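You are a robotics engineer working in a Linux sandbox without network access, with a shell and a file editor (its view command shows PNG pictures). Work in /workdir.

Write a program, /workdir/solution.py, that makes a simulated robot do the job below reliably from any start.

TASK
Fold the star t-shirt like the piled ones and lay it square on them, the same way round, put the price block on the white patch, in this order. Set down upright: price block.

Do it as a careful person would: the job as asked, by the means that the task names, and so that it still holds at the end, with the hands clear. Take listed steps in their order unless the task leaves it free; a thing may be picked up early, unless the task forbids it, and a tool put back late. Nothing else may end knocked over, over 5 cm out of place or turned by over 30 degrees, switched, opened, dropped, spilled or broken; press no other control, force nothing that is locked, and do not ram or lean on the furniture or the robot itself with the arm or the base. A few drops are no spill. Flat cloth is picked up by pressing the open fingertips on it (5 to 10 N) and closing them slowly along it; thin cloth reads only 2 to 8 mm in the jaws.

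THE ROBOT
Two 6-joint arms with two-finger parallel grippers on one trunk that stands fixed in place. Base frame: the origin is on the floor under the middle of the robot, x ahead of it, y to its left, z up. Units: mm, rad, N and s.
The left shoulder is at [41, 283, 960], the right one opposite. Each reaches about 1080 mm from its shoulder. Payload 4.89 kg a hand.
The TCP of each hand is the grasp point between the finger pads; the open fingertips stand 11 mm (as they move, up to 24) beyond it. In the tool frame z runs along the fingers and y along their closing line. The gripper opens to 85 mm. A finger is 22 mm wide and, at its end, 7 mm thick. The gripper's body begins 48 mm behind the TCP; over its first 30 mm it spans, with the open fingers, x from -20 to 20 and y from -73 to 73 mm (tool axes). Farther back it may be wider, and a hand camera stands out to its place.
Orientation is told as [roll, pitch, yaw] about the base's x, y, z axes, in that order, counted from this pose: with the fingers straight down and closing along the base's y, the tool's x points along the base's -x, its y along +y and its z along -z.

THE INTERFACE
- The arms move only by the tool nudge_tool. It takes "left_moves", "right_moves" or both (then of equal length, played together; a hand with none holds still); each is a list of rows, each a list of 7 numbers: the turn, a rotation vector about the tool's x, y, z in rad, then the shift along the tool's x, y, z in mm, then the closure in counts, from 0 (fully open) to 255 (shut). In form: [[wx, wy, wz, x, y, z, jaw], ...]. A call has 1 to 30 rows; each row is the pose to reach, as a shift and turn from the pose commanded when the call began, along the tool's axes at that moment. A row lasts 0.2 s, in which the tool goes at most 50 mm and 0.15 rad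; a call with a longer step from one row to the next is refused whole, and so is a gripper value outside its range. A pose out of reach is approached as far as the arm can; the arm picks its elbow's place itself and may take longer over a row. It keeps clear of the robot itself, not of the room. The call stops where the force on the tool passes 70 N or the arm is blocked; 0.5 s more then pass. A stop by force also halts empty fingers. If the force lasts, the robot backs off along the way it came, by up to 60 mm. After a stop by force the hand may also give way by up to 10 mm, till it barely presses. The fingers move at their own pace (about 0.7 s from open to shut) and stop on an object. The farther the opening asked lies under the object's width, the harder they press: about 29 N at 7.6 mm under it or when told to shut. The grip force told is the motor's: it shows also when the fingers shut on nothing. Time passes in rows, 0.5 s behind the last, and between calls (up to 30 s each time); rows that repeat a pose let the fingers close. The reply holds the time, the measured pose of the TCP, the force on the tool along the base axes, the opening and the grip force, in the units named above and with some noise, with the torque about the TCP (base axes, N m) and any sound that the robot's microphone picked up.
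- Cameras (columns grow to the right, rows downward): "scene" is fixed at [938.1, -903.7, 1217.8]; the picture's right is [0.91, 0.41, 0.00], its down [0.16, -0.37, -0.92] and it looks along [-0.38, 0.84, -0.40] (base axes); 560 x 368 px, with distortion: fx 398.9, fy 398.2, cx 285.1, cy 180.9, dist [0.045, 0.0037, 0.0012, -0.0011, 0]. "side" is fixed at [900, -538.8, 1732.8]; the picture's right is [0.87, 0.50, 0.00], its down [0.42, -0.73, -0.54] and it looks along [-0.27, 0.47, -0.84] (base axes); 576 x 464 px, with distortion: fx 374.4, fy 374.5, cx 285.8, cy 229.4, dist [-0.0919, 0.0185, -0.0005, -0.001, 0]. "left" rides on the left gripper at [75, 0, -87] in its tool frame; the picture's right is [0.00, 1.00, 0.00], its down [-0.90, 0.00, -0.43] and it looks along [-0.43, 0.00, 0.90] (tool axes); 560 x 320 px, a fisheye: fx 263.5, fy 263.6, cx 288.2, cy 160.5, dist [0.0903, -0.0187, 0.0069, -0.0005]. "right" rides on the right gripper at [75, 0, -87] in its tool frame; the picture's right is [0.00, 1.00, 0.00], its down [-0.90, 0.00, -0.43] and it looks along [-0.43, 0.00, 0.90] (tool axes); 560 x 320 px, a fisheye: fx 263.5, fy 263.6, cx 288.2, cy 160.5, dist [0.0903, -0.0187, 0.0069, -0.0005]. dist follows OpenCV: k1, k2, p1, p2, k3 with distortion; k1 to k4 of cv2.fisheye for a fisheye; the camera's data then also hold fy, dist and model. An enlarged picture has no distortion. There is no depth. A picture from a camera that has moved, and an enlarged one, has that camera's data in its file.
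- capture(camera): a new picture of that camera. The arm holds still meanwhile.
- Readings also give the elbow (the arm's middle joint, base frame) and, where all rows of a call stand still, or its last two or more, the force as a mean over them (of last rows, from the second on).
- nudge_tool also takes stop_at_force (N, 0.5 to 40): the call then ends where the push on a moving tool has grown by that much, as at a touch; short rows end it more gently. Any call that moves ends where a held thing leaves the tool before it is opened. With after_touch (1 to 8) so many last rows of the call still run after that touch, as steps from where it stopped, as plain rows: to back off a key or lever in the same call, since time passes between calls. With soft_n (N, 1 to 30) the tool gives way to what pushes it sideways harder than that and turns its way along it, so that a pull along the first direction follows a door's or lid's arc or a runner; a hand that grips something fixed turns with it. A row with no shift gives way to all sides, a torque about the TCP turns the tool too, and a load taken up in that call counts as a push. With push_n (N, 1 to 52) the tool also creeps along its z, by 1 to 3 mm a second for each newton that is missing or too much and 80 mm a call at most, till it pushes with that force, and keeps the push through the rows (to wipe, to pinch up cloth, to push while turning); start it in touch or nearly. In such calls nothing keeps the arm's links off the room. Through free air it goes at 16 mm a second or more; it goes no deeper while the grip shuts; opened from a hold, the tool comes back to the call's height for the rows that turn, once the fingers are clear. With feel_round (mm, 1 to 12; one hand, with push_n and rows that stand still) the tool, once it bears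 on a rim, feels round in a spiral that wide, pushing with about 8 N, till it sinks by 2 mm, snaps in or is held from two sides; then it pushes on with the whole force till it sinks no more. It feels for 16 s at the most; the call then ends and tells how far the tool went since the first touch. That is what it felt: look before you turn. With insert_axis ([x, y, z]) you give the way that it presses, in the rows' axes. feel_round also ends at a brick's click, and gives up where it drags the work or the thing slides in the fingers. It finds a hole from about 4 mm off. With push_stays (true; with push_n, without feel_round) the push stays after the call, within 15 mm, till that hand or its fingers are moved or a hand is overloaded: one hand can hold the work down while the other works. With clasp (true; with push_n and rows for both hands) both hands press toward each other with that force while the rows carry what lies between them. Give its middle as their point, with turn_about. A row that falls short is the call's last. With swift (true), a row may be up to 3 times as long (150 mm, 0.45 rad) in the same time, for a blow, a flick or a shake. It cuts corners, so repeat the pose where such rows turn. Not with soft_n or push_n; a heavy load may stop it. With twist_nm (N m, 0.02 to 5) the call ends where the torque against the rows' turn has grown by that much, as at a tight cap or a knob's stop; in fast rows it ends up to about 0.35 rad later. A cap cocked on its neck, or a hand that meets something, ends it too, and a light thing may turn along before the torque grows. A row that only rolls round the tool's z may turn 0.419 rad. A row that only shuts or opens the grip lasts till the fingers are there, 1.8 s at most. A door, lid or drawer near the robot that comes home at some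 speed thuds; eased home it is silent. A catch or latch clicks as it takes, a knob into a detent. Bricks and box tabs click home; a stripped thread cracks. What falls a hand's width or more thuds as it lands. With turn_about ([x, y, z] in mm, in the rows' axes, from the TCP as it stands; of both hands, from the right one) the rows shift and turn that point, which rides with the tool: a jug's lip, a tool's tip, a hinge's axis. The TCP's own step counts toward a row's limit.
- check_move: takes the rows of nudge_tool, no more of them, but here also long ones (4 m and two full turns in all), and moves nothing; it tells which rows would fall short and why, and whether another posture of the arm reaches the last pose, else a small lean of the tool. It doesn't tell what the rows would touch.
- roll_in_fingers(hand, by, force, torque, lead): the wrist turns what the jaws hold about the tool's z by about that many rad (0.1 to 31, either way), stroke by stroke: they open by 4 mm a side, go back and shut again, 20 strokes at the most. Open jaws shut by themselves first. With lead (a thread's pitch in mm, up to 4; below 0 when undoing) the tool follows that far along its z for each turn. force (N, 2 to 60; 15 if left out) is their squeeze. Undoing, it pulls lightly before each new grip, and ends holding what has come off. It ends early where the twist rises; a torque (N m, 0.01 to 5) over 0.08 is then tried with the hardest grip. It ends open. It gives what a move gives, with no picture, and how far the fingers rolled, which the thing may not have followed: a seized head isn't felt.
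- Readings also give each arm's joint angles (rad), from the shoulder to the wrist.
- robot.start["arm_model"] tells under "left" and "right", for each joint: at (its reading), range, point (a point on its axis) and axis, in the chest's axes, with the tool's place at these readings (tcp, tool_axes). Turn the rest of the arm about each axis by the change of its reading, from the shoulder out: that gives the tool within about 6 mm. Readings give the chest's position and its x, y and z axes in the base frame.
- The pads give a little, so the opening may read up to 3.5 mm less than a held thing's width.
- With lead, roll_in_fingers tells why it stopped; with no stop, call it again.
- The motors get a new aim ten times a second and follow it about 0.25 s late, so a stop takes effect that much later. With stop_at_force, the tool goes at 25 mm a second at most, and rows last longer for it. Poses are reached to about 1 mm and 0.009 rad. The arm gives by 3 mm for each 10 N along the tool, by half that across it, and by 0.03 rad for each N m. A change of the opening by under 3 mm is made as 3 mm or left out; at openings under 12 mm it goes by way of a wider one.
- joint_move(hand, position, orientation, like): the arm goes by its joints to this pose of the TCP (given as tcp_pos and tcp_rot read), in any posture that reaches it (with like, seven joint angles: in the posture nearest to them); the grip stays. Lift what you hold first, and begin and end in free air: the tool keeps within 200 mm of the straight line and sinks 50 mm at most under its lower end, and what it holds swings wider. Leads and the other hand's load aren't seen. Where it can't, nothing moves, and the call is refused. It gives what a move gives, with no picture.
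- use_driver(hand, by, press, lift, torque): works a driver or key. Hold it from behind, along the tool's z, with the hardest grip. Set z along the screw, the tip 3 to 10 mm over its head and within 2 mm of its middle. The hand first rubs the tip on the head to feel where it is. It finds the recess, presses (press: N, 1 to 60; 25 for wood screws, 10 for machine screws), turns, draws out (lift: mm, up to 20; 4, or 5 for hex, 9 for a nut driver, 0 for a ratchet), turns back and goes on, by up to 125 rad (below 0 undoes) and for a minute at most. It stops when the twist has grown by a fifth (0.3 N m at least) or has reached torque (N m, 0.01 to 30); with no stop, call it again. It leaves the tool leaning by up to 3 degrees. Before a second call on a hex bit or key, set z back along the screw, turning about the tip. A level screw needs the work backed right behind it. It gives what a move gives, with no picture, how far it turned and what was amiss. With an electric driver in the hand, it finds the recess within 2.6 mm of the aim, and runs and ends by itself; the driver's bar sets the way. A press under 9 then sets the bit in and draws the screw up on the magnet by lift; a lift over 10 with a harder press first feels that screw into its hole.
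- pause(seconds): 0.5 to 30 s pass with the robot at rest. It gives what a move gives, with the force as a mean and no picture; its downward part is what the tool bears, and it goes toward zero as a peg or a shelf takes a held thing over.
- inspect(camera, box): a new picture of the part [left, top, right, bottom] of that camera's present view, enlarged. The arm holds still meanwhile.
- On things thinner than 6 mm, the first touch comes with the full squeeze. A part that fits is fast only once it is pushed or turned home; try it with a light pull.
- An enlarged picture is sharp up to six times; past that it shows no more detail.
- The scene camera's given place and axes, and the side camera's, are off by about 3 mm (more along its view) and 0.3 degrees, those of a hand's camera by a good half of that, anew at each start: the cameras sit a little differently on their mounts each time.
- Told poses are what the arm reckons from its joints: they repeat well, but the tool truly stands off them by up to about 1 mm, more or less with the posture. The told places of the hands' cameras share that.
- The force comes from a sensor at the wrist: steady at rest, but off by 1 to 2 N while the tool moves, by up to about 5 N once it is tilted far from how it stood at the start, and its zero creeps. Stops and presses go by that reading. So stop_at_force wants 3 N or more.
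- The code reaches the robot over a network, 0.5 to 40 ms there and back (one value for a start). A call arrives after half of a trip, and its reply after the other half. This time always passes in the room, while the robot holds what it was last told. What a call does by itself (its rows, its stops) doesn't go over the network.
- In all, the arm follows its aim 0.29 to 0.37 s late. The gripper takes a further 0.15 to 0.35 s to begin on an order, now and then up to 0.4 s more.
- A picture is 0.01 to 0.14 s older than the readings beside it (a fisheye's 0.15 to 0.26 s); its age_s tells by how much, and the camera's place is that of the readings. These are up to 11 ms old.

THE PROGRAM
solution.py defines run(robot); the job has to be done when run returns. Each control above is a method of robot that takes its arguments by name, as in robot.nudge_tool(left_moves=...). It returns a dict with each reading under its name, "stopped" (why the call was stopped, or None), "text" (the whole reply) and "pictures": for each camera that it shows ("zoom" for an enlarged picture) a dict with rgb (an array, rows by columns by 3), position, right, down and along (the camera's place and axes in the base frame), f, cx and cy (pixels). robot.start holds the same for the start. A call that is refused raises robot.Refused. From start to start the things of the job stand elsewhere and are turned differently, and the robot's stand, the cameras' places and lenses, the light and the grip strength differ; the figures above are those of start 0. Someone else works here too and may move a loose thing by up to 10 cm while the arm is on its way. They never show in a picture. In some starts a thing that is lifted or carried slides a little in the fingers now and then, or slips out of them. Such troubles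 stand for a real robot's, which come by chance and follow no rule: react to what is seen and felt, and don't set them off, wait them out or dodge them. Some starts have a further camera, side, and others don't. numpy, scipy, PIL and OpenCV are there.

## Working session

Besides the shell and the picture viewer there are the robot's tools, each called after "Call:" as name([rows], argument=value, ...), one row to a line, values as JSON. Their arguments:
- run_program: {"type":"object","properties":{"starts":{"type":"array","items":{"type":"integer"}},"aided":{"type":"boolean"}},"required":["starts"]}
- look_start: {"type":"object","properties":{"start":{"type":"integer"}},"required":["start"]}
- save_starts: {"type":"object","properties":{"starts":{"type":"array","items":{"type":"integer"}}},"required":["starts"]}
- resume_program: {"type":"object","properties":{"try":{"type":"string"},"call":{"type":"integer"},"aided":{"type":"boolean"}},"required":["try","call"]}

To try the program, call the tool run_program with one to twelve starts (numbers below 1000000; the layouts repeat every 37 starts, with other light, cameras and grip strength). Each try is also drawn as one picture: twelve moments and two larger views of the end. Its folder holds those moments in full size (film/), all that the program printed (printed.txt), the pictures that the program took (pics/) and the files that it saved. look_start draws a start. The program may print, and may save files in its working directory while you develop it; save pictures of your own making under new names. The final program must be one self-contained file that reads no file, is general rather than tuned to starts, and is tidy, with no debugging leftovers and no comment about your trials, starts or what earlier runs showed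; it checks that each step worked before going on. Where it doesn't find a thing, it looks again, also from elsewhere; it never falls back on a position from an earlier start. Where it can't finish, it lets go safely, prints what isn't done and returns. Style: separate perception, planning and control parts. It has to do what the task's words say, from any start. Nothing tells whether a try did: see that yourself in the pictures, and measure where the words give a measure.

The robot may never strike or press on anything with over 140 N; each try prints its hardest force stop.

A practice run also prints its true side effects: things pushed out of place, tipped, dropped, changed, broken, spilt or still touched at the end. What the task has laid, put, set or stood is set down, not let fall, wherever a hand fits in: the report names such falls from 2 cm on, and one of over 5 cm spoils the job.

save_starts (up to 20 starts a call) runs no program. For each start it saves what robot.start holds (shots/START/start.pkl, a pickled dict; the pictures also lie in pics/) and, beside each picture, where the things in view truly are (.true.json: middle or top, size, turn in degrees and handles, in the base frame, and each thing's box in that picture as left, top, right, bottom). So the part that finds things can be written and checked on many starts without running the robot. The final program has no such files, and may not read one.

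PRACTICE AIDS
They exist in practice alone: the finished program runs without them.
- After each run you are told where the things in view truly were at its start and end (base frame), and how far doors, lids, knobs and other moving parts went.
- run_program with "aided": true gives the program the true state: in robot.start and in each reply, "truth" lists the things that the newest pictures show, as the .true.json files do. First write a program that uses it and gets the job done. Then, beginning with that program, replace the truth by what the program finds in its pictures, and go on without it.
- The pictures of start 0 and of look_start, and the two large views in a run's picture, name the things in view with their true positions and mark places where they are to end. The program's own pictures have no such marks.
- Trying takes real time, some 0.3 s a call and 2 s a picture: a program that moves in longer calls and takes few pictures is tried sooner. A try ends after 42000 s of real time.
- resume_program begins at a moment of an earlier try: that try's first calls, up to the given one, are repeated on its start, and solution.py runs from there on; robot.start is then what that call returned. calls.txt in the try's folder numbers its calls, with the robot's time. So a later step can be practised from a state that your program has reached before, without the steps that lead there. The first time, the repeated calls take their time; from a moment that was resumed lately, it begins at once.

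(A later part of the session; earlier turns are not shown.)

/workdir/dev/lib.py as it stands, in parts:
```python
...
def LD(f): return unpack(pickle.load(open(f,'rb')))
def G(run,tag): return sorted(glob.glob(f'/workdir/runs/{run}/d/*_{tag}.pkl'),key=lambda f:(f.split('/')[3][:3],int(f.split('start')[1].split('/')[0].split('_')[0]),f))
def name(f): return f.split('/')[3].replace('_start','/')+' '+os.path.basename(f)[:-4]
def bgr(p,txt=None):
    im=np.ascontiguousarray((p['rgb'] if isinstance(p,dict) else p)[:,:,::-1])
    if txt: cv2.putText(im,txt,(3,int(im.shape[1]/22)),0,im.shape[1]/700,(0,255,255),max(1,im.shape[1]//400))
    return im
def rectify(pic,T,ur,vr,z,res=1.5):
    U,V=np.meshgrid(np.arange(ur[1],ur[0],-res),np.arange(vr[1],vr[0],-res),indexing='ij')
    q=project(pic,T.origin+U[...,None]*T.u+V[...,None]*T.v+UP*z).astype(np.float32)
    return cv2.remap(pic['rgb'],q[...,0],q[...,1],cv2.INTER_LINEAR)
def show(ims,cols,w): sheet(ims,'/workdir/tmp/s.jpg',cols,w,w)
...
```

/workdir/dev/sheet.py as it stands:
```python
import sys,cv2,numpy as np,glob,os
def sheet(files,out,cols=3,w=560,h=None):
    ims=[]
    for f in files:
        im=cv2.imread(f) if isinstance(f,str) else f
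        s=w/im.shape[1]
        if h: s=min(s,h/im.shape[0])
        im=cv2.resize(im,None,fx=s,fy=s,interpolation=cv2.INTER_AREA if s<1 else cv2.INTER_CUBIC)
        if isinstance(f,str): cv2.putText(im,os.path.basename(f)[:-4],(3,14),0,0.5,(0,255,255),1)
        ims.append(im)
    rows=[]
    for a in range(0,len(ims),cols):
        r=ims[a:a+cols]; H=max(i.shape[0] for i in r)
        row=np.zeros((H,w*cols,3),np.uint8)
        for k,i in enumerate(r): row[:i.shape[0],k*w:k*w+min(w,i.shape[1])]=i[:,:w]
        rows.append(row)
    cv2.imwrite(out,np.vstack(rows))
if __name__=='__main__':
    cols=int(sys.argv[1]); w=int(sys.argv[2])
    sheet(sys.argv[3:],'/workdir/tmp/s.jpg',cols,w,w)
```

Call:
run_program(starts=[150,194,239,263,307,356,375,420,469,488,534,581], aided=true)

```text
start 150: the program ran to its end; ended at 166 s after 90 calls; force stops 0; side effects: none; picture: runs/010_start150/film.png
truly, at the start (base frame, mm): blue star t-shirt middle [855.0, 419.0, 778.0], its own corners (two of the hem, then the upper outer ends) [[791.0, 395.0, 746.0], [843.0, 414.0, 745.0], [914.0, 341.0, 745.0], [771.0, 475.0, 749.0]], the middle of its top edge [940.0, 446.0, 745.0], 21% lying open; price block middle [712.0, -428.0, 755.0], turned 123.0 degrees; white patch top [654.0, -197.0, 748.0], turned -92.0 degrees; white tub middle [850.0, 414.0, 780.0], turned -70.0 degrees; black stall board middle [792.0, -203.0, 744.0], turned -92.0 degrees; folded blue t-shirt middle [826.0, -209.0, 779.0], turned -91.0 degrees; folded blue t-shirt middle [836.0, -207.0, 758.0], turned -94.0 degrees
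truly, at the end (base frame, mm): blue star t-shirt middle [837.0, -195.0, 797.0], its own corners (two of the hem, then the upper outer ends) [[876.0, -163.0, 802.0], [903.0, -284.0, 791.0], [976.0, -160.0, 754.0], [844.0, -34.0, 743.0]], the middle of its top edge [914.0, -240.0, 792.0], 36% lying open; price block middle [712.0, -428.0, 755.0], turned 123.0 degrees; white patch top [654.0, -197.0, 748.0], turned -92.0 degrees; folded blue t-shirt middle [819.0, -237.0, 779.0], turned -96.0 degrees; folded blue t-shirt middle [833.0, -219.0, 758.0], turned -96.0 degrees; black stall board middle [792.0, -203.0, 744.0], turned -92.0 degrees; white tub middle [851.0, 568.0, 780.0], turned -90.0 degrees; grey tub middle [1099.0, -320.0, 780.0], turned -90.0 degrees; tea towel middle [1104.0, -337.0, 767.0], its own corners [[1080.0, -297.0, 745.0], [1191.0, -302.0, 751.0], [1211.0, -363.0, 824.0], [1020.0, -451.0, 752.0]], 23% lying open

start 194: the program ran to its end; ended at 161 s after 90 calls; force stops 0; side effects: none; picture: runs/010_start194/film.png
truly, at the start (base frame, mm): blue star t-shirt middle [674.0, 297.0, 778.0], its own corners (two of the hem, then the upper outer ends) [[607.0, 312.0, 746.0], [662.0, 299.0, 745.0], [681.0, 199.0, 745.0], [634.0, 389.0, 749.0]], the middle of its top edge [760.0, 273.0, 745.0], 21% lying open; price block middle [586.0, -536.0, 755.0], turned 58.0 degrees; white patch top [558.0, -324.0, 748.0], turned -92.0 degrees; folded blue t-shirt middle [730.0, -334.0, 779.0], turned -91.0 degrees; folded blue t-shirt middle [740.0, -332.0, 758.0], turned -93.0 degrees; white tub middle [667.0, 295.0, 780.0], turned -102.0 degrees; black stall board middle [695.0, -328.0, 744.0], turned -92.0 degrees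; grey tub middle [999.0, -420.0, 780.0], turned -90.0 degrees; tea towel middle [1004.0, -437.0, 767.0], its own corners [[980.0, -396.0, 745.0], [1091.0, -401.0, 751.0], [1112.0, -462.0, 824.0], [920.0, -551.0, 752.0]], 23% lying open
truly, at the end (base frame, mm): blue star t-shirt middle [736.0, -313.0, 809.0], its own corners (two of the hem, then the upper outer ends) [[818.0, -274.0, 776.0], [762.0, -346.0, 791.0], [824.0, -281.0, 791.0], [817.0, -241.0, 749.0]], the middle of its top edge [825.0, -304.0, 808.0], 22% lying open; price block middle [586.0, -536.0, 755.0], turned 58.0 degrees; white patch top [561.0, -321.0, 748.0], turned -93.0 degrees; folded blue t-shirt middle [727.0, -362.0, 779.0], turned -95.0 degrees; white tub middle [686.0, 442.0, 780.0], turned -90.0 degrees; folded blue t-shirt middle [740.0, -347.0, 758.0], turned -96.0 degrees; black stall board middle [699.0, -328.0, 744.0], turned -93.0 degrees; grey tub middle [999.0, -420.0, 780.0], turned -90.0 degrees; tea towel middle [1004.0, -437.0, 767.0], its own corners [[980.0, -396.0, 745.0], [1091.0, -401.0, 751.0], [1112.0, -462.0, 824.0], [920.0, -551.0, 752.0]], 23% lying open

start 239: the program ran to its end; ended at 167 s after 90 calls; force stops 0; side effects: none; picture: runs/010_start239/film.png
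truly, at the start (base frame, mm): blue star t-shirt middle [829.0, 508.0, 778.0], its own corners (two of the hem, then the upper outer ends) [[760.0, 501.0, 746.0], [816.0, 506.0, 745.0], [866.0, 417.0, 745.0], [762.0, 584.0, 749.0]], the middle of its top edge [918.0, 512.0, 745.0], 21% lying open; price block middle [689.0, -299.0, 755.0], turned 116.0 degrees; white patch top [605.0, -115.0, 748.0], turned -94.0 degrees; folded blue t-shirt middle [777.0, -131.0, 779.0], turned -92.0 degrees; black stall board middle [742.0, -124.0, 744.0], turned -94.0 degrees; white tub middle [823.0, 504.0, 780.0], turned -84.0 degrees; folded blue t-shirt middle [787.0, -130.0, 758.0], turned -95.0 degrees
truly, at the end (base frame, mm): blue star t-shirt middle [769.0, -113.0, 800.0], its own corners (two of the hem, then the upper outer ends) [[804.0, -95.0, 797.0], [842.0, -239.0, 791.0], [785.0, -67.0, 795.0], [848.0, -12.0, 754.0]], the middle of its top edge [892.0, -117.0, 801.0], 34% lying open; price block middle [689.0, -299.0, 755.0], turned 116.0 degrees; white patch top [606.0, -115.0, 748.0], turned -93.0 degrees; folded blue t-shirt middle [773.0, -156.0, 779.0], turned -95.0 degrees; folded blue t-shirt middle [787.0, -135.0, 758.0], turned -96.0 degrees; black stall board middle [744.0, -122.0, 744.0], turned -93.0 degrees; white tub middle [804.0, 650.0, 780.0], turned -90.0 degrees; grey tub middle [1049.0, -220.0, 780.0], turned -90.0 degrees; tea towel middle [1054.0, -237.0, 767.0], its own corners [[1030.0, -197.0, 745.0], [1141.0, -202.0, 751.0], [1161.0, -263.0, 824.0], [970.0, -351.0, 752.0]], 23% lying open

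start 263: the program ran to its end; ended at 88 s after 48 calls; force stops 0; side effects: none; picture: runs/010_start263/film.png
truly, at the start (base frame, mm): blue star t-shirt middle [850.0, 315.0, 778.0], its own corners (two of the hem, then the upper outer ends) [[789.0, 283.0, 746.0], [839.0, 309.0, 745.0], [919.0, 246.0, 745.0], [759.0, 360.0, 749.0]], the middle of its top edge [930.0, 353.0, 745.0], 20% lying open; price block middle [784.0, -497.0, 755.0], turned 84.0 degrees; white patch top [699.0, -272.0, 748.0], turned -89.0 degrees; white tub middle [846.0, 309.0, 780.0], turned -62.0 degrees
truly, at the end (base frame, mm): blue star t-shirt middle [846.0, 36.0, 750.0], its own corners (two of the hem, then the upper outer ends) [[684.0, -48.0, 748.0], [632.0, 124.0, 729.0], [939.0, 261.0, 750.0], [964.0, -167.0, 754.0]], the middle of its top edge [960.0, 48.0, 742.0], 67% lying open; price block middle [784.0, -497.0, 755.0], turned 84.0 degrees; white patch top [706.0, -254.0, 748.0], turned -92.0 degrees; folded blue t-shirt middle [862.0, -295.0, 779.0], turned -101.0 degrees; black stall board middle [844.0, -258.0, 744.0], turned -92.0 degrees; folded blue t-shirt middle [880.0, -287.0, 758.0], turned -99.0 degrees

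start 307: the program ran to its end; ended at 88 s after 48 calls; force stops 0; side effects: none; picture: runs/010_start307/film.png
truly, at the start (base frame, mm): blue star t-shirt middle [785.0, 418.0, 778.0], its own corners (two of the hem, then the upper outer ends) [[716.0, 421.0, 746.0], [772.0, 418.0, 745.0], [809.0, 323.0, 745.0], [729.0, 502.0, 749.0]], the middle of its top edge [874.0, 410.0, 745.0], 21% lying open; price block middle [631.0, -388.0, 755.0], turned 78.0 degrees; white patch top [562.0, -170.0, 748.0], turned -90.0 degrees; folded blue t-shirt middle [734.0, -174.0, 779.0], turned -89.0 degrees; black stall board middle [699.0, -170.0, 744.0], turned -90.0 degrees; folded blue t-shirt middle [744.0, -170.0, 758.0], turned -91.0 degrees; white tub middle [778.0, 415.0, 780.0], turned -92.0 degrees
truly, at the end (base frame, mm): blue star t-shirt middle [684.0, 148.0, 748.0], its own corners (two of the hem, then the upper outer ends) [[496.0, 72.0, 758.0], [487.0, 281.0, 709.0], [789.0, 360.0, 751.0], [793.0, -68.0, 753.0]], the middle of its top edge [811.0, 148.0, 742.0], 69% lying open; price block middle [631.0, -388.0, 755.0], turned 78.0 degrees; white patch top [562.0, -170.0, 748.0], turned -90.0 degrees; folded blue t-shirt middle [722.0, -208.0, 779.0], turned -99.0 degrees; black stall board middle [699.0, -170.0, 744.0], turned -90.0 degrees; folded blue t-shirt middle [739.0, -192.0, 758.0], turned -96.0 degrees

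start 356: the program ran to its end; ended at 158 s after 90 calls; force stops 0; side effects: none; picture: runs/010_start356/film.png
truly, at the start (base frame, mm): blue star t-shirt middle [758.0, 439.0, 778.0], its own corners (two of the hem, then the upper outer ends) [[690.0, 440.0, 746.0], [746.0, 438.0, 745.0], [784.0, 344.0, 745.0], [701.0, 522.0, 749.0]], the middle of its top edge [847.0, 432.0, 745.0], 21% lying open; price block middle [626.0, -395.0, 755.0], turned 108.0 degrees; white patch top [558.0, -173.0, 748.0], turned -91.0 degrees; folded blue t-shirt middle [730.0, -180.0, 779.0], turned -89.0 degrees; white tub middle [752.0, 436.0, 780.0], turned -91.0 degrees; black stall board middle [696.0, -175.0, 744.0], turned -91.0 degrees; folded blue t-shirt middle [740.0, -177.0, 758.0], turned -92.0 degrees
truly, at the end (base frame, mm): blue star t-shirt middle [737.0, -160.0, 799.0], its own corners (two of the hem, then the upper outer ends) [[752.0, -133.0, 795.0], [784.0, -212.0, 794.0], [857.0, -227.0, 763.0], [809.0, -53.0, 755.0]], the middle of its top edge [834.0, -139.0, 780.0], 33% lying open; price block middle [626.0, -395.0, 755.0], turned 108.0 degrees; white patch top [563.0, -161.0, 748.0], turned -93.0 degrees; folded blue t-shirt middle [720.0, -208.0, 779.0], turned -101.0 degrees; folded blue t-shirt middle [739.0, -194.0, 758.0], turned -99.0 degrees; black stall board middle [701.0, -168.0, 744.0], turned -93.0 degrees; white tub middle [751.0, 594.0, 780.0], turned -90.0 degrees; grey tub middle [999.0, -270.0, 780.0], turned -90.0 degrees; tea towel middle [1004.0, -287.0, 767.0], its own corners [[980.0, -247.0, 745.0], [1091.0, -252.0, 751.0], [1111.0, -313.0, 824.0], [920.0, -401.0, 752.0]], 23% lying open

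start 375: the program ran to its end; ended at 169 s after 90 calls; force stops 0; side effects: none; picture: runs/010_start375/film.png
truly, at the start (base frame, mm): blue star t-shirt middle [823.0, 370.0, 778.0], its own corners (two of the hem, then the upper outer ends) [[756.0, 386.0, 746.0], [811.0, 372.0, 745.0], [828.0, 272.0, 745.0], [785.0, 463.0, 749.0]], the middle of its top edge [908.0, 344.0, 745.0], 21% lying open; price block middle [764.0, -429.0, 755.0], turned 62.0 degrees; white patch top [705.0, -199.0, 748.0], turned -92.0 degrees; white tub middle [816.0, 368.0, 780.0], turned -104.0 degrees; folded blue t-shirt middle [877.0, -210.0, 779.0], turned -91.0 degrees; black stall board middle [842.0, -204.0, 744.0], turned -92.0 degrees; folded blue t-shirt middle [887.0, -207.0, 758.0], turned -93.0 degrees
truly, at the end (base frame, mm): blue star t-shirt middle [900.0, -203.0, 802.0], its own corners (two of the hem, then the upper outer ends) [[917.0, -176.0, 792.0], [949.0, -297.0, 791.0], [1029.0, -189.0, 757.0], [975.0, -104.0, 757.0]], the middle of its top edge [958.0, -195.0, 796.0], 30% lying open; price block middle [764.0, -429.0, 755.0], turned 62.0 degrees; white patch top [705.0, -199.0, 748.0], turned -92.0 degrees; folded blue t-shirt middle [865.0, -236.0, 779.0], turned -97.0 degrees; white tub middle [836.0, 567.0, 780.0], turned -90.0 degrees; folded blue t-shirt middle [883.0, -220.0, 758.0], turned -96.0 degrees; black stall board middle [842.0, -204.0, 744.0], turned -92.0 degrees

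start 420: the program ran to its end; ended at 33 s after 21 calls; force stops 0; side effects: fair tee is still touched; picture: runs/010_start420/film.png
truly, at the start (base frame, mm): blue star t-shirt middle [830.0, 491.0, 778.0], its own corners (two of the hem, then the upper outer ends) [[764.0, 472.0, 746.0], [818.0, 487.0, 745.0], [884.0, 410.0, 745.0], [750.0, 553.0, 749.0]], the middle of its top edge [916.0, 512.0, 745.0], 21% lying open; price block middle [772.0, -360.0, 755.0], turned 99.0 degrees; white patch top [712.0, -170.0, 748.0], turned -90.0 degrees; white tub middle [825.0, 486.0, 780.0], turned -73.0 degrees
truly, at the end (base frame, mm): blue star t-shirt middle [813.0, 136.0, 1105.0], its own corners (two of the hem, then the upper outer ends) [[906.0, 124.0, 1062.0], [785.0, 132.0, 877.0], [816.0, 173.0, 896.0], [807.0, 118.0, 1313.0]], the middle of its top edge [886.0, 114.0, 1133.0], 11% lying open; price block middle [772.0, -360.0, 755.0], turned 99.0 degrees; white patch top [712.0, -170.0, 748.0], turned -90.0 degrees; black stall board middle [849.0, -170.0, 744.0], turned -90.0 degrees; folded blue t-shirt middle [884.0, -174.0, 779.0], turned -89.0 degrees; folded blue t-shirt middle [894.0, -170.0, 758.0], turned -91.0 degrees; long project board middle [1039.0, 110.0, 549.0], turned -90.0 degrees

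start 469: the program ran to its end; ended at 161 s after 90 calls; force stops 0; side effects: none; picture: runs/010_start469/film.png
truly, at the start (base frame, mm): blue star t-shirt middle [787.0, 305.0, 778.0], its own corners (two of the hem, then the upper outer ends) [[719.0, 316.0, 746.0], [775.0, 307.0, 745.0], [800.0, 208.0, 745.0], [742.0, 395.0, 749.0]], the middle of its top edge [874.0, 286.0, 745.0], 21% lying open; price block middle [764.0, -478.0, 755.0], turned 77.0 degrees; white patch top [654.0, -236.0, 748.0], turned -93.0 degrees; folded blue t-shirt middle [826.0, -248.0, 779.0], turned -91.0 degrees; white tub middle [780.0, 303.0, 780.0], turned -99.0 degrees; black stall board middle [792.0, -242.0, 744.0], turned -93.0 degrees; folded blue t-shirt middle [836.0, -247.0, 758.0], turned -94.0 degrees
truly, at the end (base frame, mm): blue star t-shirt middle [809.0, -240.0, 802.0], its own corners (two of the hem, then the upper outer ends) [[895.0, -193.0, 791.0], [906.0, -349.0, 802.0], [764.0, -187.0, 806.0], [890.0, -149.0, 759.0]], the middle of its top edge [922.0, -233.0, 791.0], 31% lying open; price block middle [764.0, -478.0, 755.0], turned 77.0 degrees; white patch top [654.0, -235.0, 748.0], turned -93.0 degrees; folded blue t-shirt middle [818.0, -275.0, 779.0], turned -96.0 degrees; white tub middle [784.0, 530.0, 780.0], turned -90.0 degrees; folded blue t-shirt middle [833.0, -259.0, 758.0], turned -96.0 degrees; black stall board middle [792.0, -242.0, 744.0], turned -93.0 degrees; grey tub middle [1099.0, -370.0, 780.0], turned -90.0 degrees

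start 488: the program ran to its end; ended at 174 s after 90 calls; force stops 0; side effects: none; picture: runs/010_start488/film.png
truly, at the start (base frame, mm): blue star t-shirt middle [743.0, 419.0, 778.0], its own corners (two of the hem, then the upper outer ends) [[674.0, 416.0, 746.0], [730.0, 418.0, 745.0], [774.0, 326.0, 745.0], [682.0, 499.0, 749.0]], the middle of its top edge [832.0, 417.0, 745.0], 21% lying open; price block middle [723.0, -347.0, 755.0], turned 93.0 degrees; white patch top [654.0, -140.0, 748.0], turned -89.0 degrees; white tub middle [737.0, 415.0, 780.0], turned -88.0 degrees; folded blue t-shirt middle [826.0, -141.0, 779.0], turned -88.0 degrees; black stall board middle [791.0, -137.0, 744.0], turned -89.0 degrees; folded blue t-shirt middle [837.0, -136.0, 758.0], turned -90.0 degrees
truly, at the end (base frame, mm): blue star t-shirt middle [844.0, -126.0, 800.0], its own corners (two of the hem, then the upper outer ends) [[863.0, -45.0, 759.0], [886.0, -161.0, 791.0], [946.0, -81.0, 758.0], [843.0, -63.0, 759.0]], the middle of its top edge [926.0, -115.0, 799.0], 27% lying open; price block middle [723.0, -347.0, 755.0], turned 93.0 degrees; white patch top [659.0, -131.0, 748.0], turned -91.0 degrees; folded blue t-shirt middle [820.0, -175.0, 779.0], turned -103.0 degrees; white tub middle [783.0, 626.0, 780.0], turned -90.0 degrees; folded blue t-shirt middle [834.0, -162.0, 758.0], turned -97.0 degrees; black stall board middle [796.0, -132.0, 744.0], turned -91.0 degrees

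start 534: the program ran to its end; ended at 165 s after 90 calls; force stops 0; side effects: none; picture: runs/010_start534/film.png
truly, at the start (base frame, mm): blue star t-shirt middle [779.0, 353.0, 778.0], its own corners (two of the hem, then the upper outer ends) [[716.0, 327.0, 746.0], [768.0, 348.0, 745.0], [841.0, 277.0, 745.0], [694.0, 406.0, 749.0]], the middle of its top edge [864.0, 383.0, 745.0], 21% lying open; price block middle [695.0, -414.0, 755.0], turned 97.0 degrees; white patch top [606.0, -222.0, 748.0], turned -85.0 degrees; folded blue t-shirt middle [778.0, -214.0, 779.0], turned -84.0 degrees; black stall board middle [743.0, -212.0, 744.0], turned -85.0 degrees; folded blue t-shirt middle [790.0, -205.0, 758.0], turned -87.0 degrees; white tub middle [775.0, 348.0, 780.0], turned -68.0 degrees
truly, at the end (base frame, mm): blue star t-shirt middle [641.0, 97.0, 757.0], its own corners (two of the hem, then the upper outer ends) [[705.0, 66.0, 786.0], [684.0, 180.0, 790.0], [609.0, 73.0, 758.0], [634.0, 28.0, 770.0]], the middle of its top edge [729.0, 112.0, 742.0], 23% lying open; price block middle [695.0, -414.0, 755.0], turned 97.0 degrees; white patch top [606.0, -223.0, 748.0], turned -86.0 degrees; folded blue t-shirt middle [779.0, -247.0, 779.0], turned -99.0 degrees; folded blue t-shirt middle [777.0, -243.0, 758.0], turned -95.0 degrees; white tub middle [776.0, 542.0, 780.0], turned -90.0 degrees; black stall board middle [743.0, -212.0, 744.0], turned -86.0 degrees; grey tub middle [1049.0, -320.0, 780.0], turned -90.0 degrees; tea towel middle [1054.0, -337.0, 767.0], its own corners [[1030.0, -297.0, 745.0], [1141.0, -302.0, 751.0], [1161.0, -363.0, 824.0], [970.0, -451.0, 752.0]], 23% lying open

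start 581: the program ran to its end; ended at 167 s after 90 calls; force stops 0; side effects: none; picture: runs/010_start581/film.png
truly, at the start (base frame, mm): blue star t-shirt middle [858.0, 350.0, 778.0], its own corners (two of the hem, then the upper outer ends) [[794.0, 325.0, 746.0], [847.0, 345.0, 745.0], [919.0, 273.0, 745.0], [773.0, 405.0, 749.0]], the middle of its top edge [943.0, 378.0, 745.0], 21% lying open; price block middle [793.0, -474.0, 755.0], turned 105.0 degrees; white patch top [709.0, -247.0, 748.0], turned -89.0 degrees; folded blue t-shirt middle [881.0, -249.0, 779.0], turned -88.0 degrees; black stall board middle [846.0, -245.0, 744.0], turned -89.0 degrees; folded blue t-shirt middle [891.0, -245.0, 758.0], turned -91.0 degrees; white tub middle [854.0, 345.0, 780.0], turned -68.0 degrees
truly, at the end (base frame, mm): blue star t-shirt middle [877.0, -242.0, 800.0], its own corners (two of the hem, then the upper outer ends) [[949.0, -220.0, 791.0], [914.0, -312.0, 791.0], [996.0, -319.0, 792.0], [955.0, -143.0, 759.0]], the middle of its top edge [985.0, -265.0, 795.0], 32% lying open; price block middle [793.0, -474.0, 755.0], turned 105.0 degrees; white patch top [716.0, -231.0, 748.0], turned -92.0 degrees; folded blue t-shirt middle [873.0, -277.0, 779.0], turned -99.0 degrees; white tub middle [853.0, 519.0, 780.0], turned -90.0 degrees; folded blue t-shirt middle [890.0, -266.0, 758.0], turned -99.0 degrees; black stall board middle [854.0, -236.0, 744.0], turned -92.0 degrees
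```

```bash
cd /workdir; cat runs/010_start150/log.txt | cut -c1-190; for s in 263 307 420; do tail -4 runs/010_start$s/log.txt | cut -c1-200; done
cat > tmp/v.py <<'EOF'
import sys; sys.path.insert(0,'/workdir/dev')
from lib import *
run,tag=sys.argv[1:3]; ims=[]
ur,vr=eval(sys.argv[3]) if len(sys.argv)>3 else ((-110,400),(30,620))
for f in G(run+'*',tag):
    d=LD(f); ims.append(bgr(rectify(d['pics'][1],d['T'],ur,vr,float(sys.argv[4]) if len(sys.argv)>4 else 742,(vr[1]-vr[0])/390),name(f)))
show(ims,4,390)
EOF
cp tmp/v.py dev/tops.py; python3 dev/tops.py 010 diag
```

```text
{'back': 0, 'W': 392, 'span': 26, 'spin': 1, 'cross': 1}
   t=3.5 r=12 n=14 l:[896, 288, 812] F[-0.4, 0.0, 3.5] gap 3.2/23.0 r:[472, -253, 1087] F[2.8, 1.1, 1.4] gap 85.2/0.0 
   t=6.4 r=50 n=11 l:[850, 435, 922] F[-0.3, 0.2, 0.1] gap 29.9/0.1 
   t=9.3 r=106 n=11 l:[856, 570, 798] F[0.2, -0.7, 1.4] gap 7.1/10.0 
   t=13.6 r=207 n=18 l:[747, 110, 1210] F[-2.6, 0.3, 2.6] gap 6.8/8.4 
   t=16.0 r=262 n=8 r:[684, -68, 1000] F[2.5, 1.5, 2.4] gap 85.2/0.0 
   truth [[747, 71, 1006], [775, 118, 1101], [824, 24, 1079], [724, 141, 922]] [867.0, 69.0, 1070.0] 0.14
   t=18.1 r=306 n=7 r:[578, 68, 1000] F[3.4, 1.8, 1.0] gap 85.2/0.0 
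   truth [[747, 70, 1006], [775, 118, 1101], [823, 23, 1079], [725, 140, 921]] [867.0, 66.0, 1071.0] 0.13
target 3 291.22
   t=22.8 r=406 n=12 r:[721, 137, 937] F[4.0, 1.1, 1.7] gap 2.4/26.9 
   t=24.6 r=461 n=6 l:[745, 219, 1175] F[-2.0, 0.2, 2.4] gap 6.8/8.3 r:[748, -17, 1175] F[3.3, 2.3, 0.8] gap 2.4/26.9 
   t=26.6 r=508 n=3 l:[746, 219, 1176] F[-2.1, 0.5, 2.7] gap 84.8/0.0 
   t=28.3 r=543 n=5 l:[545, 349, 1175] F[-2.1, 0.6, 3.0] gap 84.8/0.1 r:[746, 90, 1329] F[4.4, 1.4, 1.4] gap 2.4/26.5 
   t=30.1 r=576 n=6 l:[650, 253, 949] F[-1.9, -0.1, 3.7] gap 84.8/0.1 
   truth [[738, 160, 1045], [727, 147, 880], [795, 85, 898], [751, 93, 1315]] [832.0, 168.0, 1139.0] 0.11
   t=32.2 r=614 n=7 l:[575, 98, 949] F[-2.5, 0.9, 3.2] gap 84.8/0.0 
   truth [[731, 167, 1045], [706, 142, 880], [788, 97, 897], [751, 93, 1315]] [836.0, 168.0, 1140.0] 0.12
target 1 453.51
   t=40.5 r=774 n=12 l:[702, 144, 895] F[-2.3, 0.4, 3.6] gap 2.7/3.9 
umax 300
   t=44.0 r=849 n=13 l:[936, 389, 1086] F[-2.1, 0.5, 2.1] gap 2.7/3.7 r:[938, -58, 1086] F[2.6, 1.4, 0.7] gap 2.4/26.0 
   truth [[966, 177, 892], [938, 388, 1070], [966, 286, 797], [938, -55, 1072]] [979.0, 38.0, 884.0] 0.18
   t=47.2 r=918 n=13 l:[624, 388, 788] F[-0.4, 0.3, 0.4] gap 2.7/3.2 r:[625, -55, 789] F[1.1, 0.7, 0.0] gap 2.4/26.3 
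   t=49.7 r=968 n=6 l:[609, 388, 874] F[0.3, 0.1, -0.1] gap 45.2/0.0 
   t=52.2 r=1015 n=9 l:[754, 177, 1140] F[0.1, 0.3, -0.4] gap 85.2/0.1 
diag [[183, 379], [-21, 606], [269, 493], [-37, 143], [191, 239]] [18.0, 2.0, 6.0, 37.0] 0.63 top 72.0
   t=54.5 r=1054 n=8 l:[912, 282, 833] F[0.2, 0.6, 0.0] gap 38.4/0.1 
   t=55.8 r=1077 n=3 l:[912, 283, 765] F[-0.1, 0.5, 4.5] gap 38.4/0.3 
   t=58.2 r=1129 n=9 l:[900, 269, 766] F[0.8, 3.0, 6.7] gap 4.1/6.8 
ue 236
   t=62.4 r=1210 n=17 l:[578, 324, 1080] F[-1.0, 0.3, 1.5] gap 4.1/6.4 r:[578, -74, 1081] F[1.8, 0.6, -0.5] gap 2.4/27.1 
   truth [[641, -56, 789], [541, 224, 729], [589, 324, 1057], [574, -71, 1068]] [645.0, 115.0, 954.0] 0.24
   t=65.3 r=1257 n=10 l:[806, 325, 871] F[-1.8, 0.3, 1.9] gap 4.1/6.1 r:[807, -74, 874] F[1.7, 1.7, 0.4] gap 2.4/26.6 
   truth [[582, -80, 714], [577, 227, 663], [819, 324, 849], [804, -71, 860]] [878.0, 115.0, 750.0] 0.69
   t=67.2 r=1293 n=6 l:[876, 325, 774] F[-1.8, 0.3, 1.6] gap 4.1/6.0 r:[878, -73, 779] F[1.4, 1.2, -0.3] gap 2.4/26.8 
   truth [[590, -75, 739], [576, 240, 697], [889, 324, 752], [874, -70, 765]] [897.0, 115.0, 743.0] 0.74
   t=70.2 r=1328 n=8 l:[870, 350, 865] F[0.0, 0.0, 0.1] gap 40.0/0.0 r:[871, -101, 869] F[-0.4, 0.1, -0.6] gap 40.5/0.1 
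   t=72.9 r=1330 n=10 l:[722, 127, 1195] F[0.1, 0.2, -0.6] gap 85.2/0.1 r:[593, -217, 981] F[-0.1, 0.4, -0.8] gap 85.2/0.1 
A [[-63, 122], [-76, 438], [235, 534], [238, 117], [243, 312]] [0.0, -44.0, 4.0, 8.0] 0.75 top 43.0
   t=75.4 r=1333 n=9 l:[585, 233, 833] F[0.4, -0.4, 0.2] gap 26.0/0.0 r:[598, -67, 834] F[0.1, 0.5, 0.0] gap 26.0/0.0 
   t=76.7 r=1340 n=3 l:[585, 233, 766] F[-0.7, -1.4, 7.0] gap 26.0/0.6 r:[598, -66, 766] F[-0.8, -0.1, 3.1] gap 26.0/0.1 
   t=79.2 r=1376 n=9 l:[595, 225, 766] F[-2.7, 0.2, 7.7] gap 1.5/27.0 r:[606, -58, 766] F[-2.4, -1.6, 7.4] gap 2.4/4.1 
   t=82.6 r=1424 n=14 r:[604, 42, 775] F[-0.3, 0.6, 0.9] gap 2.4/4.1 
   t=85.1 r=1454 n=6 r:[589, 28, 863] F[0.2, 0.8, -0.6] gap 23.6/0.2 
   t=87.1 r=1480 n=6 r:[594, -218, 977] F[0.2, 0.1, 0.0] gap 85.2/0.1 
   t=90.6 r=1525 n=14 l:[600, 126, 774] F[0.3, 0.6, 0.5] gap 1.5/27.3 
   t=92.8 r=1548 n=6 l:[582, 136, 863] F[0.1, -0.3, -0.1] gap 23.6/0.1 
   t=95.3 r=1552 n=9 l:[722, 129, 1194] F[0.4, -0.1, -0.3] gap 85.2/0.2 
hem [[-59, 240], [-73, 353], [164, 541], [237, 117], [243, 312]] [16.0, 14.0, 2.0, 8.0] 0.62 top 43.0
   t=98.0 r=1555 n=9 l:[819, 333, 830] F[-0.1, 0.1, 0.5] gap 25.7/0.1 r:[891, -69, 830] F[-0.2, 0.2, -0.6] gap 25.7/0.1 
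   t=99.3 r=1565 n=3 l:[818, 332, 765] F[-2.2, 0.0, 10.3] gap 26.0/1.2 r:[892, -70, 774] F[-3.0, -3.0, 22.8] gap 27.2/3.3 
   t=101.7 r=1608 n=9 l:[819, 320, 766] F[0.5, 2.6, 6.6] gap 3.2/10.3 r:[891, -56, 769] F[-1.3, -1.9, 6.8] gap 4.1/4.7 
   t=104.8 r=1662 n=7 r:[880, 60, 778] F[0.3, 0.0, 2.6] gap 2.0/26.3 
   t=107.4 r=1711 n=6 r:[864, 52, 867] F[0.2, 0.7, -0.3] gap 24.0/0.1 
   t=110.8 r=1764 n=9 r:[595, -217, 979] F[0.6, 1.2, -0.4] gap 85.2/0.0 
   t=114.3 r=1844 n=14 l:[830, 49, 780] F[0.5, 0.4, 0.5] gap 3.2/10.6 
   t=116.6 r=1875 n=6 l:[812, 58, 868] F[-0.2, 0.1, -0.1] gap 24.5/0.0 
   t=119.3 r=1878 n=10 l:[691, 126, 1246] F[0.4, 0.3, -0.1] gap 85.2/0.1 
strip [[-59, 237], [-74, 352], [171, 245], [222, 179], [253, 308]] [16.0, 14.0, 39.0, 11.0] 0.47 top 46.0
   t=123.3 r=1882 n=12 l:[596, 158, 833] F[0.5, 0.0, -0.7] gap 33.7/0.0 r:[602, 8, 833] F[0.2, 0.5, -0.5] gap 34.0/0.2 
   t=124.6 r=1889 n=3 l:[596, 158, 766] F[0.4, 1.1, 7.9] gap 34.3/1.0 r:[603, 7, 767] F[-0.4, -0.4, 7.4] gap 34.3/1.1 
   t=127.7 r=1939 n=9 l:[613, 159, 769] F[-2.9, 0.0, 7.6] gap 4.1/26.7 r:[619, 8, 769] F[-3.0, -0.4, 6.8] gap 4.4/26.7 
   t=130.0 r=1971 n=8 l:[438, 204, 787] F[0.4, -0.2, 0.2] gap 3.2/26.8 r:[437, 52, 786] F[0.6, -0.1, 0.0] gap 4.4/26.4 
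   truth [[429, 83, 777], [435, 200, 758], [698, 73, 761], [743, -45, 744]] [776.0, 164.0, 742.0] 0.57
   t=134.0 r=2027 n=16 l:[708, 204, 787] F[0.0, 0.3, 0.8] gap 3.2/26.9 r:[708, 52, 786] F[-0.1, 0.4, 1.6] gap 4.4/27.2 
   t=136.3 r=2057 n=6 l:[689, 210, 875] F[0.6, 0.2, -0.8] gap 24.5/0.1 r:[692, 40, 874] F[-0.1, 0.2, 0.0] gap 24.5/0.0 
   t=140.3 r=2062 n=12 l:[714, 126, 1059] F[0.3, 0.5, -0.7] gap 85.2/0.1 r:[594, -217, 979] F[0.1, 0.6, -0.4] gap 85.2/0.1 
packet [[73, 286], [51, 402], [46, 267], [89, 152], [120, 362]] [38.0, 35.0, 10.0, 4.0] 0.34 top 52.0
packet [[-57.0, 409.0], [-40.0, 180.0], [106.0, 159.0], [119.0, 418.0]] over 1.0
   t=143.4 r=2065 n=12 l:[594, 442, 980] F[0.1, 0.0, 0.3] gap 85.2/0.1 r:[543, 92, 802] F[2.3, 0.8, 0.2] gap 50.0/0.1 
   t=145.9 r=2083 n=9 r:[581, 92, 763] F[2.8, 1.2, 2.7] gap 3.6/26.6 
   t=149.4 r=2125 n=14 r:[694, 5, 1070] F[0.7, 0.7, -0.9] gap 3.6/26.7 
   t=152.8 r=2165 n=14 r:[695, 5, 1070] F[-0.9, 0.7, -1.0] gap 3.2/26.9 
   t=156.3 r=2198 n=14 r:[945, -212, 1073] F[0.8, 0.2, 0.1] gap 3.2/27.4 
   truth [[932, -187, 873], [917, -283, 806], [996, -168, 763], [1021, -159, 854]] [927.0, -213.0, 825.0] 0.12
   t=159.7 r=2239 n=13 r:[692, -213, 811] F[4.2, 1.0, 2.3] gap 3.2/26.5 
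   t=163.0 r=2256 n=11 r:[632, -211, 930] F[3.3, 1.0, 0.5] gap 20.4/0.1 
   t=166.4 r=2257 n=14 r:[834, -208, 1090] F[-0.5, 0.1, -0.9] gap 84.8/0.1 
piled [[49, 47], [78, -74], [149, 52], [15, 175], [89, -29]] [62.0, 51.0, 14.0, 3.0] 0.36 top 92.0
piled [[-126.2, 9.8], [44.4, -136.2], [149.1, 51.6], [6.8, 183.1]]
  File "solution.py", line 232, in play
    raise Trouble(f"a move ended early: {stopped or 'the pose is out of reach'}")
<run_path>.Trouble: a move ended early: stopped in row 14 (left hand): the held thing left the tool; the commanded pose is now the measured one

  File "solution.py", line 232, in play
    raise Trouble(f"a move ended early: {stopped or 'the pose is out of reach'}")
<run_path>.Trouble: a move ended early: stopped in row 6 (left hand): the held thing left the tool; the commanded pose is now the measured one

    if not rig.holds(free): raise Trouble('missed')
                            ^^^^^^^^^^^^^^^^^^^^^^^
<run_path>.Trouble: missed
```

View /workdir/tmp/s.jpg

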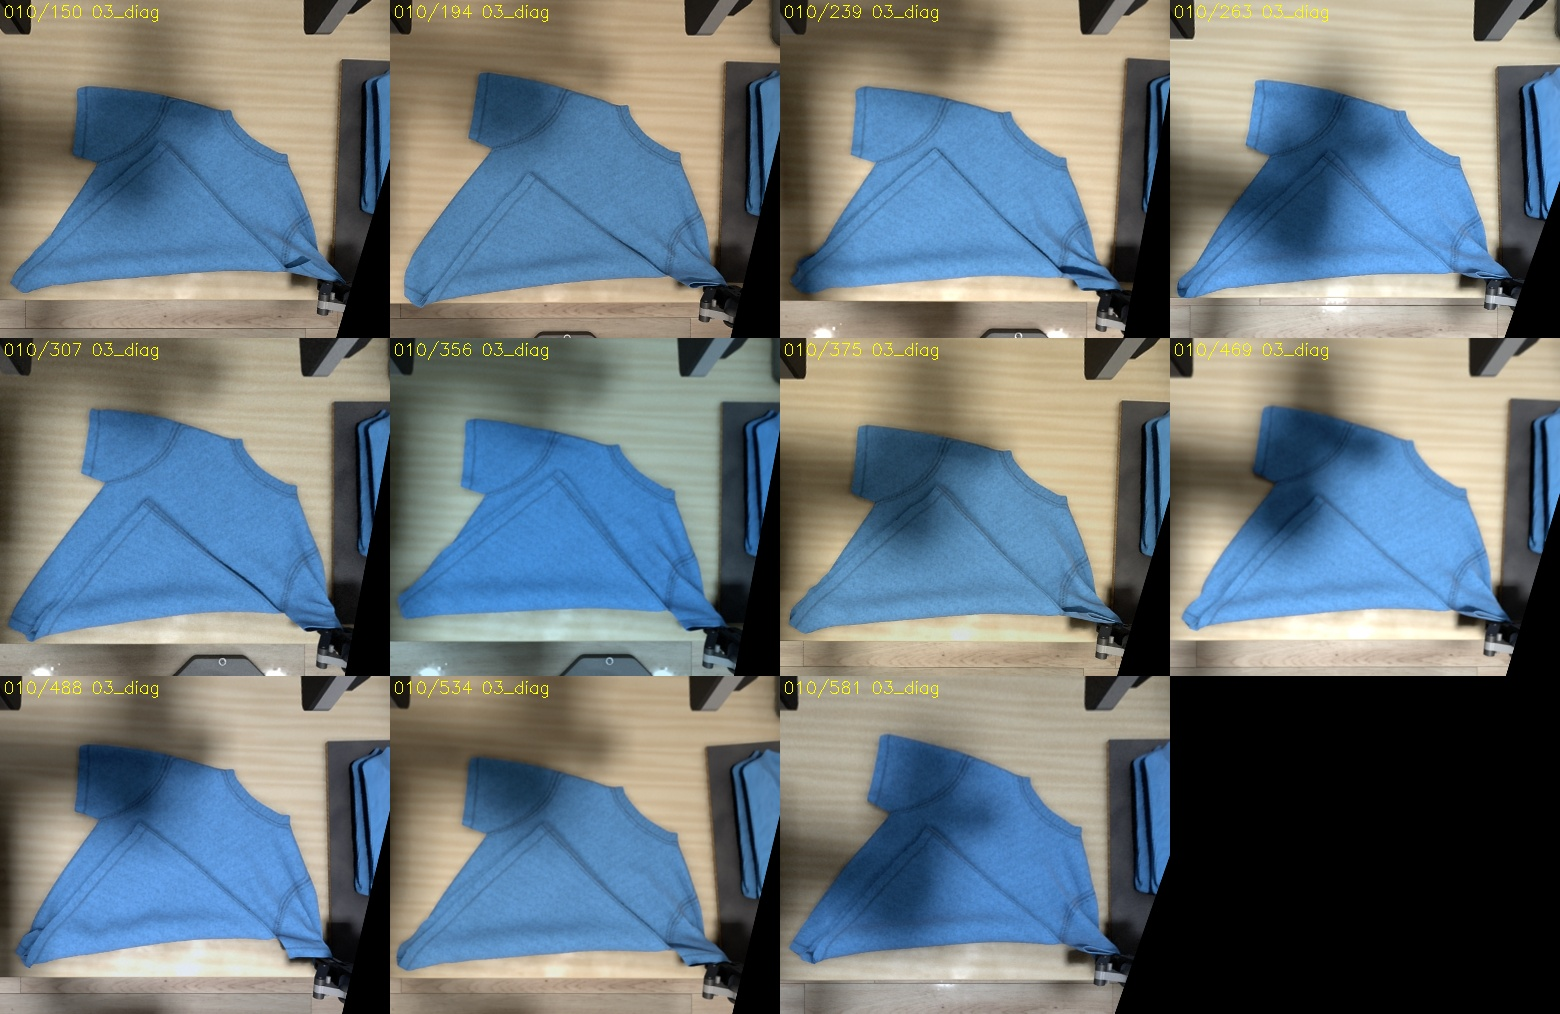

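```bash
cd /workdir; python3 dev/tops.py 010 A; cp tmp/s.jpg tmp/s1.jpg;  python3 dev/tops.py 010 strip "(-110,400),(130,520)"; grep -h "^A \|{'back" runs/010*/log.txt
```

```text
{'back': 0, 'W': 392, 'span': 26, 'spin': 1, 'cross': 1}
A [[-63, 122], [-76, 438], [235, 534], [238, 117], [243, 312]] [0.0, -44.0, 4.0, 8.0] 0.75 top 43.0
{'back': 45, 'W': 392, 'span': 26, 'spin': 1, 'cross': 2}
A [[-39, 120], [-77, 433], [232, 533], [231, 104], [266, 321]] [7.0, -22.0, 6.0, 9.0] 0.76 top 47.0
{'back': 0, 'W': 392, 'span': 36, 'spin': 1, 'cross': 0}
A [[-70, 126], [-77, 436], [229, 535], [230, 101], [223, 319]] [-5.0, -45.0, 11.0, 19.0] 0.73 top 40.0
{'back': 45, 'W': 392, 'span': 36, 'spin': 1, 'cross': 1}
A [[-25, 121], [-71, 428], [247, 534], [250, 103], [261, 320]] [2.0, -17.0, 9.0, 14.0] 0.75 top 44.0
{'back': 0, 'W': 392, 'span': 26, 'spin': 0, 'cross': 2}
A [[-65, 134], [-81, 451], [228, 531], [233, 103], [249, 318]] [3.0, -29.0, 11.0, 14.0] 0.77 top 37.0
{'back': 45, 'W': 392, 'span': 26, 'spin': 0, 'cross': 0}
A [[-36, 121], [-81, 427], [239, 531], [236, 114], [275, 316]] [7.0, -16.0, 11.0, 15.0] 0.78 top 46.0
{'back': 0, 'W': 392, 'span': 36, 'spin': 0, 'cross': 1}
A [[-60, 120], [-76, 436], [241, 530], [238, 112], [253, 310]] [1.0, -37.0, 11.0, 17.0] 0.77 top 42.0
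{'back': 45, 'W': 392, 'span': 36, 'spin': 0, 'cross': 2}
{'back': 0, 'W': 392, 'span': 26, 'spin': 1, 'cross': 0}
A [[-57, 122], [-71, 438], [239, 533], [251, 96], [255, 313]] [7.0, -43.0, 9.0, 11.0] 0.77 top 41.0
{'back': 45, 'W': 392, 'span': 26, 'spin': 1, 'cross': 1}
A [[-36, 121], [-67, 427], [246, 528], [222, 131], [283, 327]] [8.0, -24.0, 6.0, 9.0] 0.77 top 51.0
{'back': 0, 'W': 392, 'span': 36, 'spin': 1, 'cross': 2}
A [[-63, 118], [-72, 441], [238, 530], [237, 103], [217, 317]] [1.0, -41.0, 9.0, 16.0] 0.75 top 47.0
{'back': 45, 'W': 392, 'span': 36, 'spin': 1, 'cross': 0}
A [[-29, 120], [-80, 424], [234, 530], [234, 107], [269, 316]] [12.0, -12.0, 8.0, 19.0] 0.75 top 53.0
```

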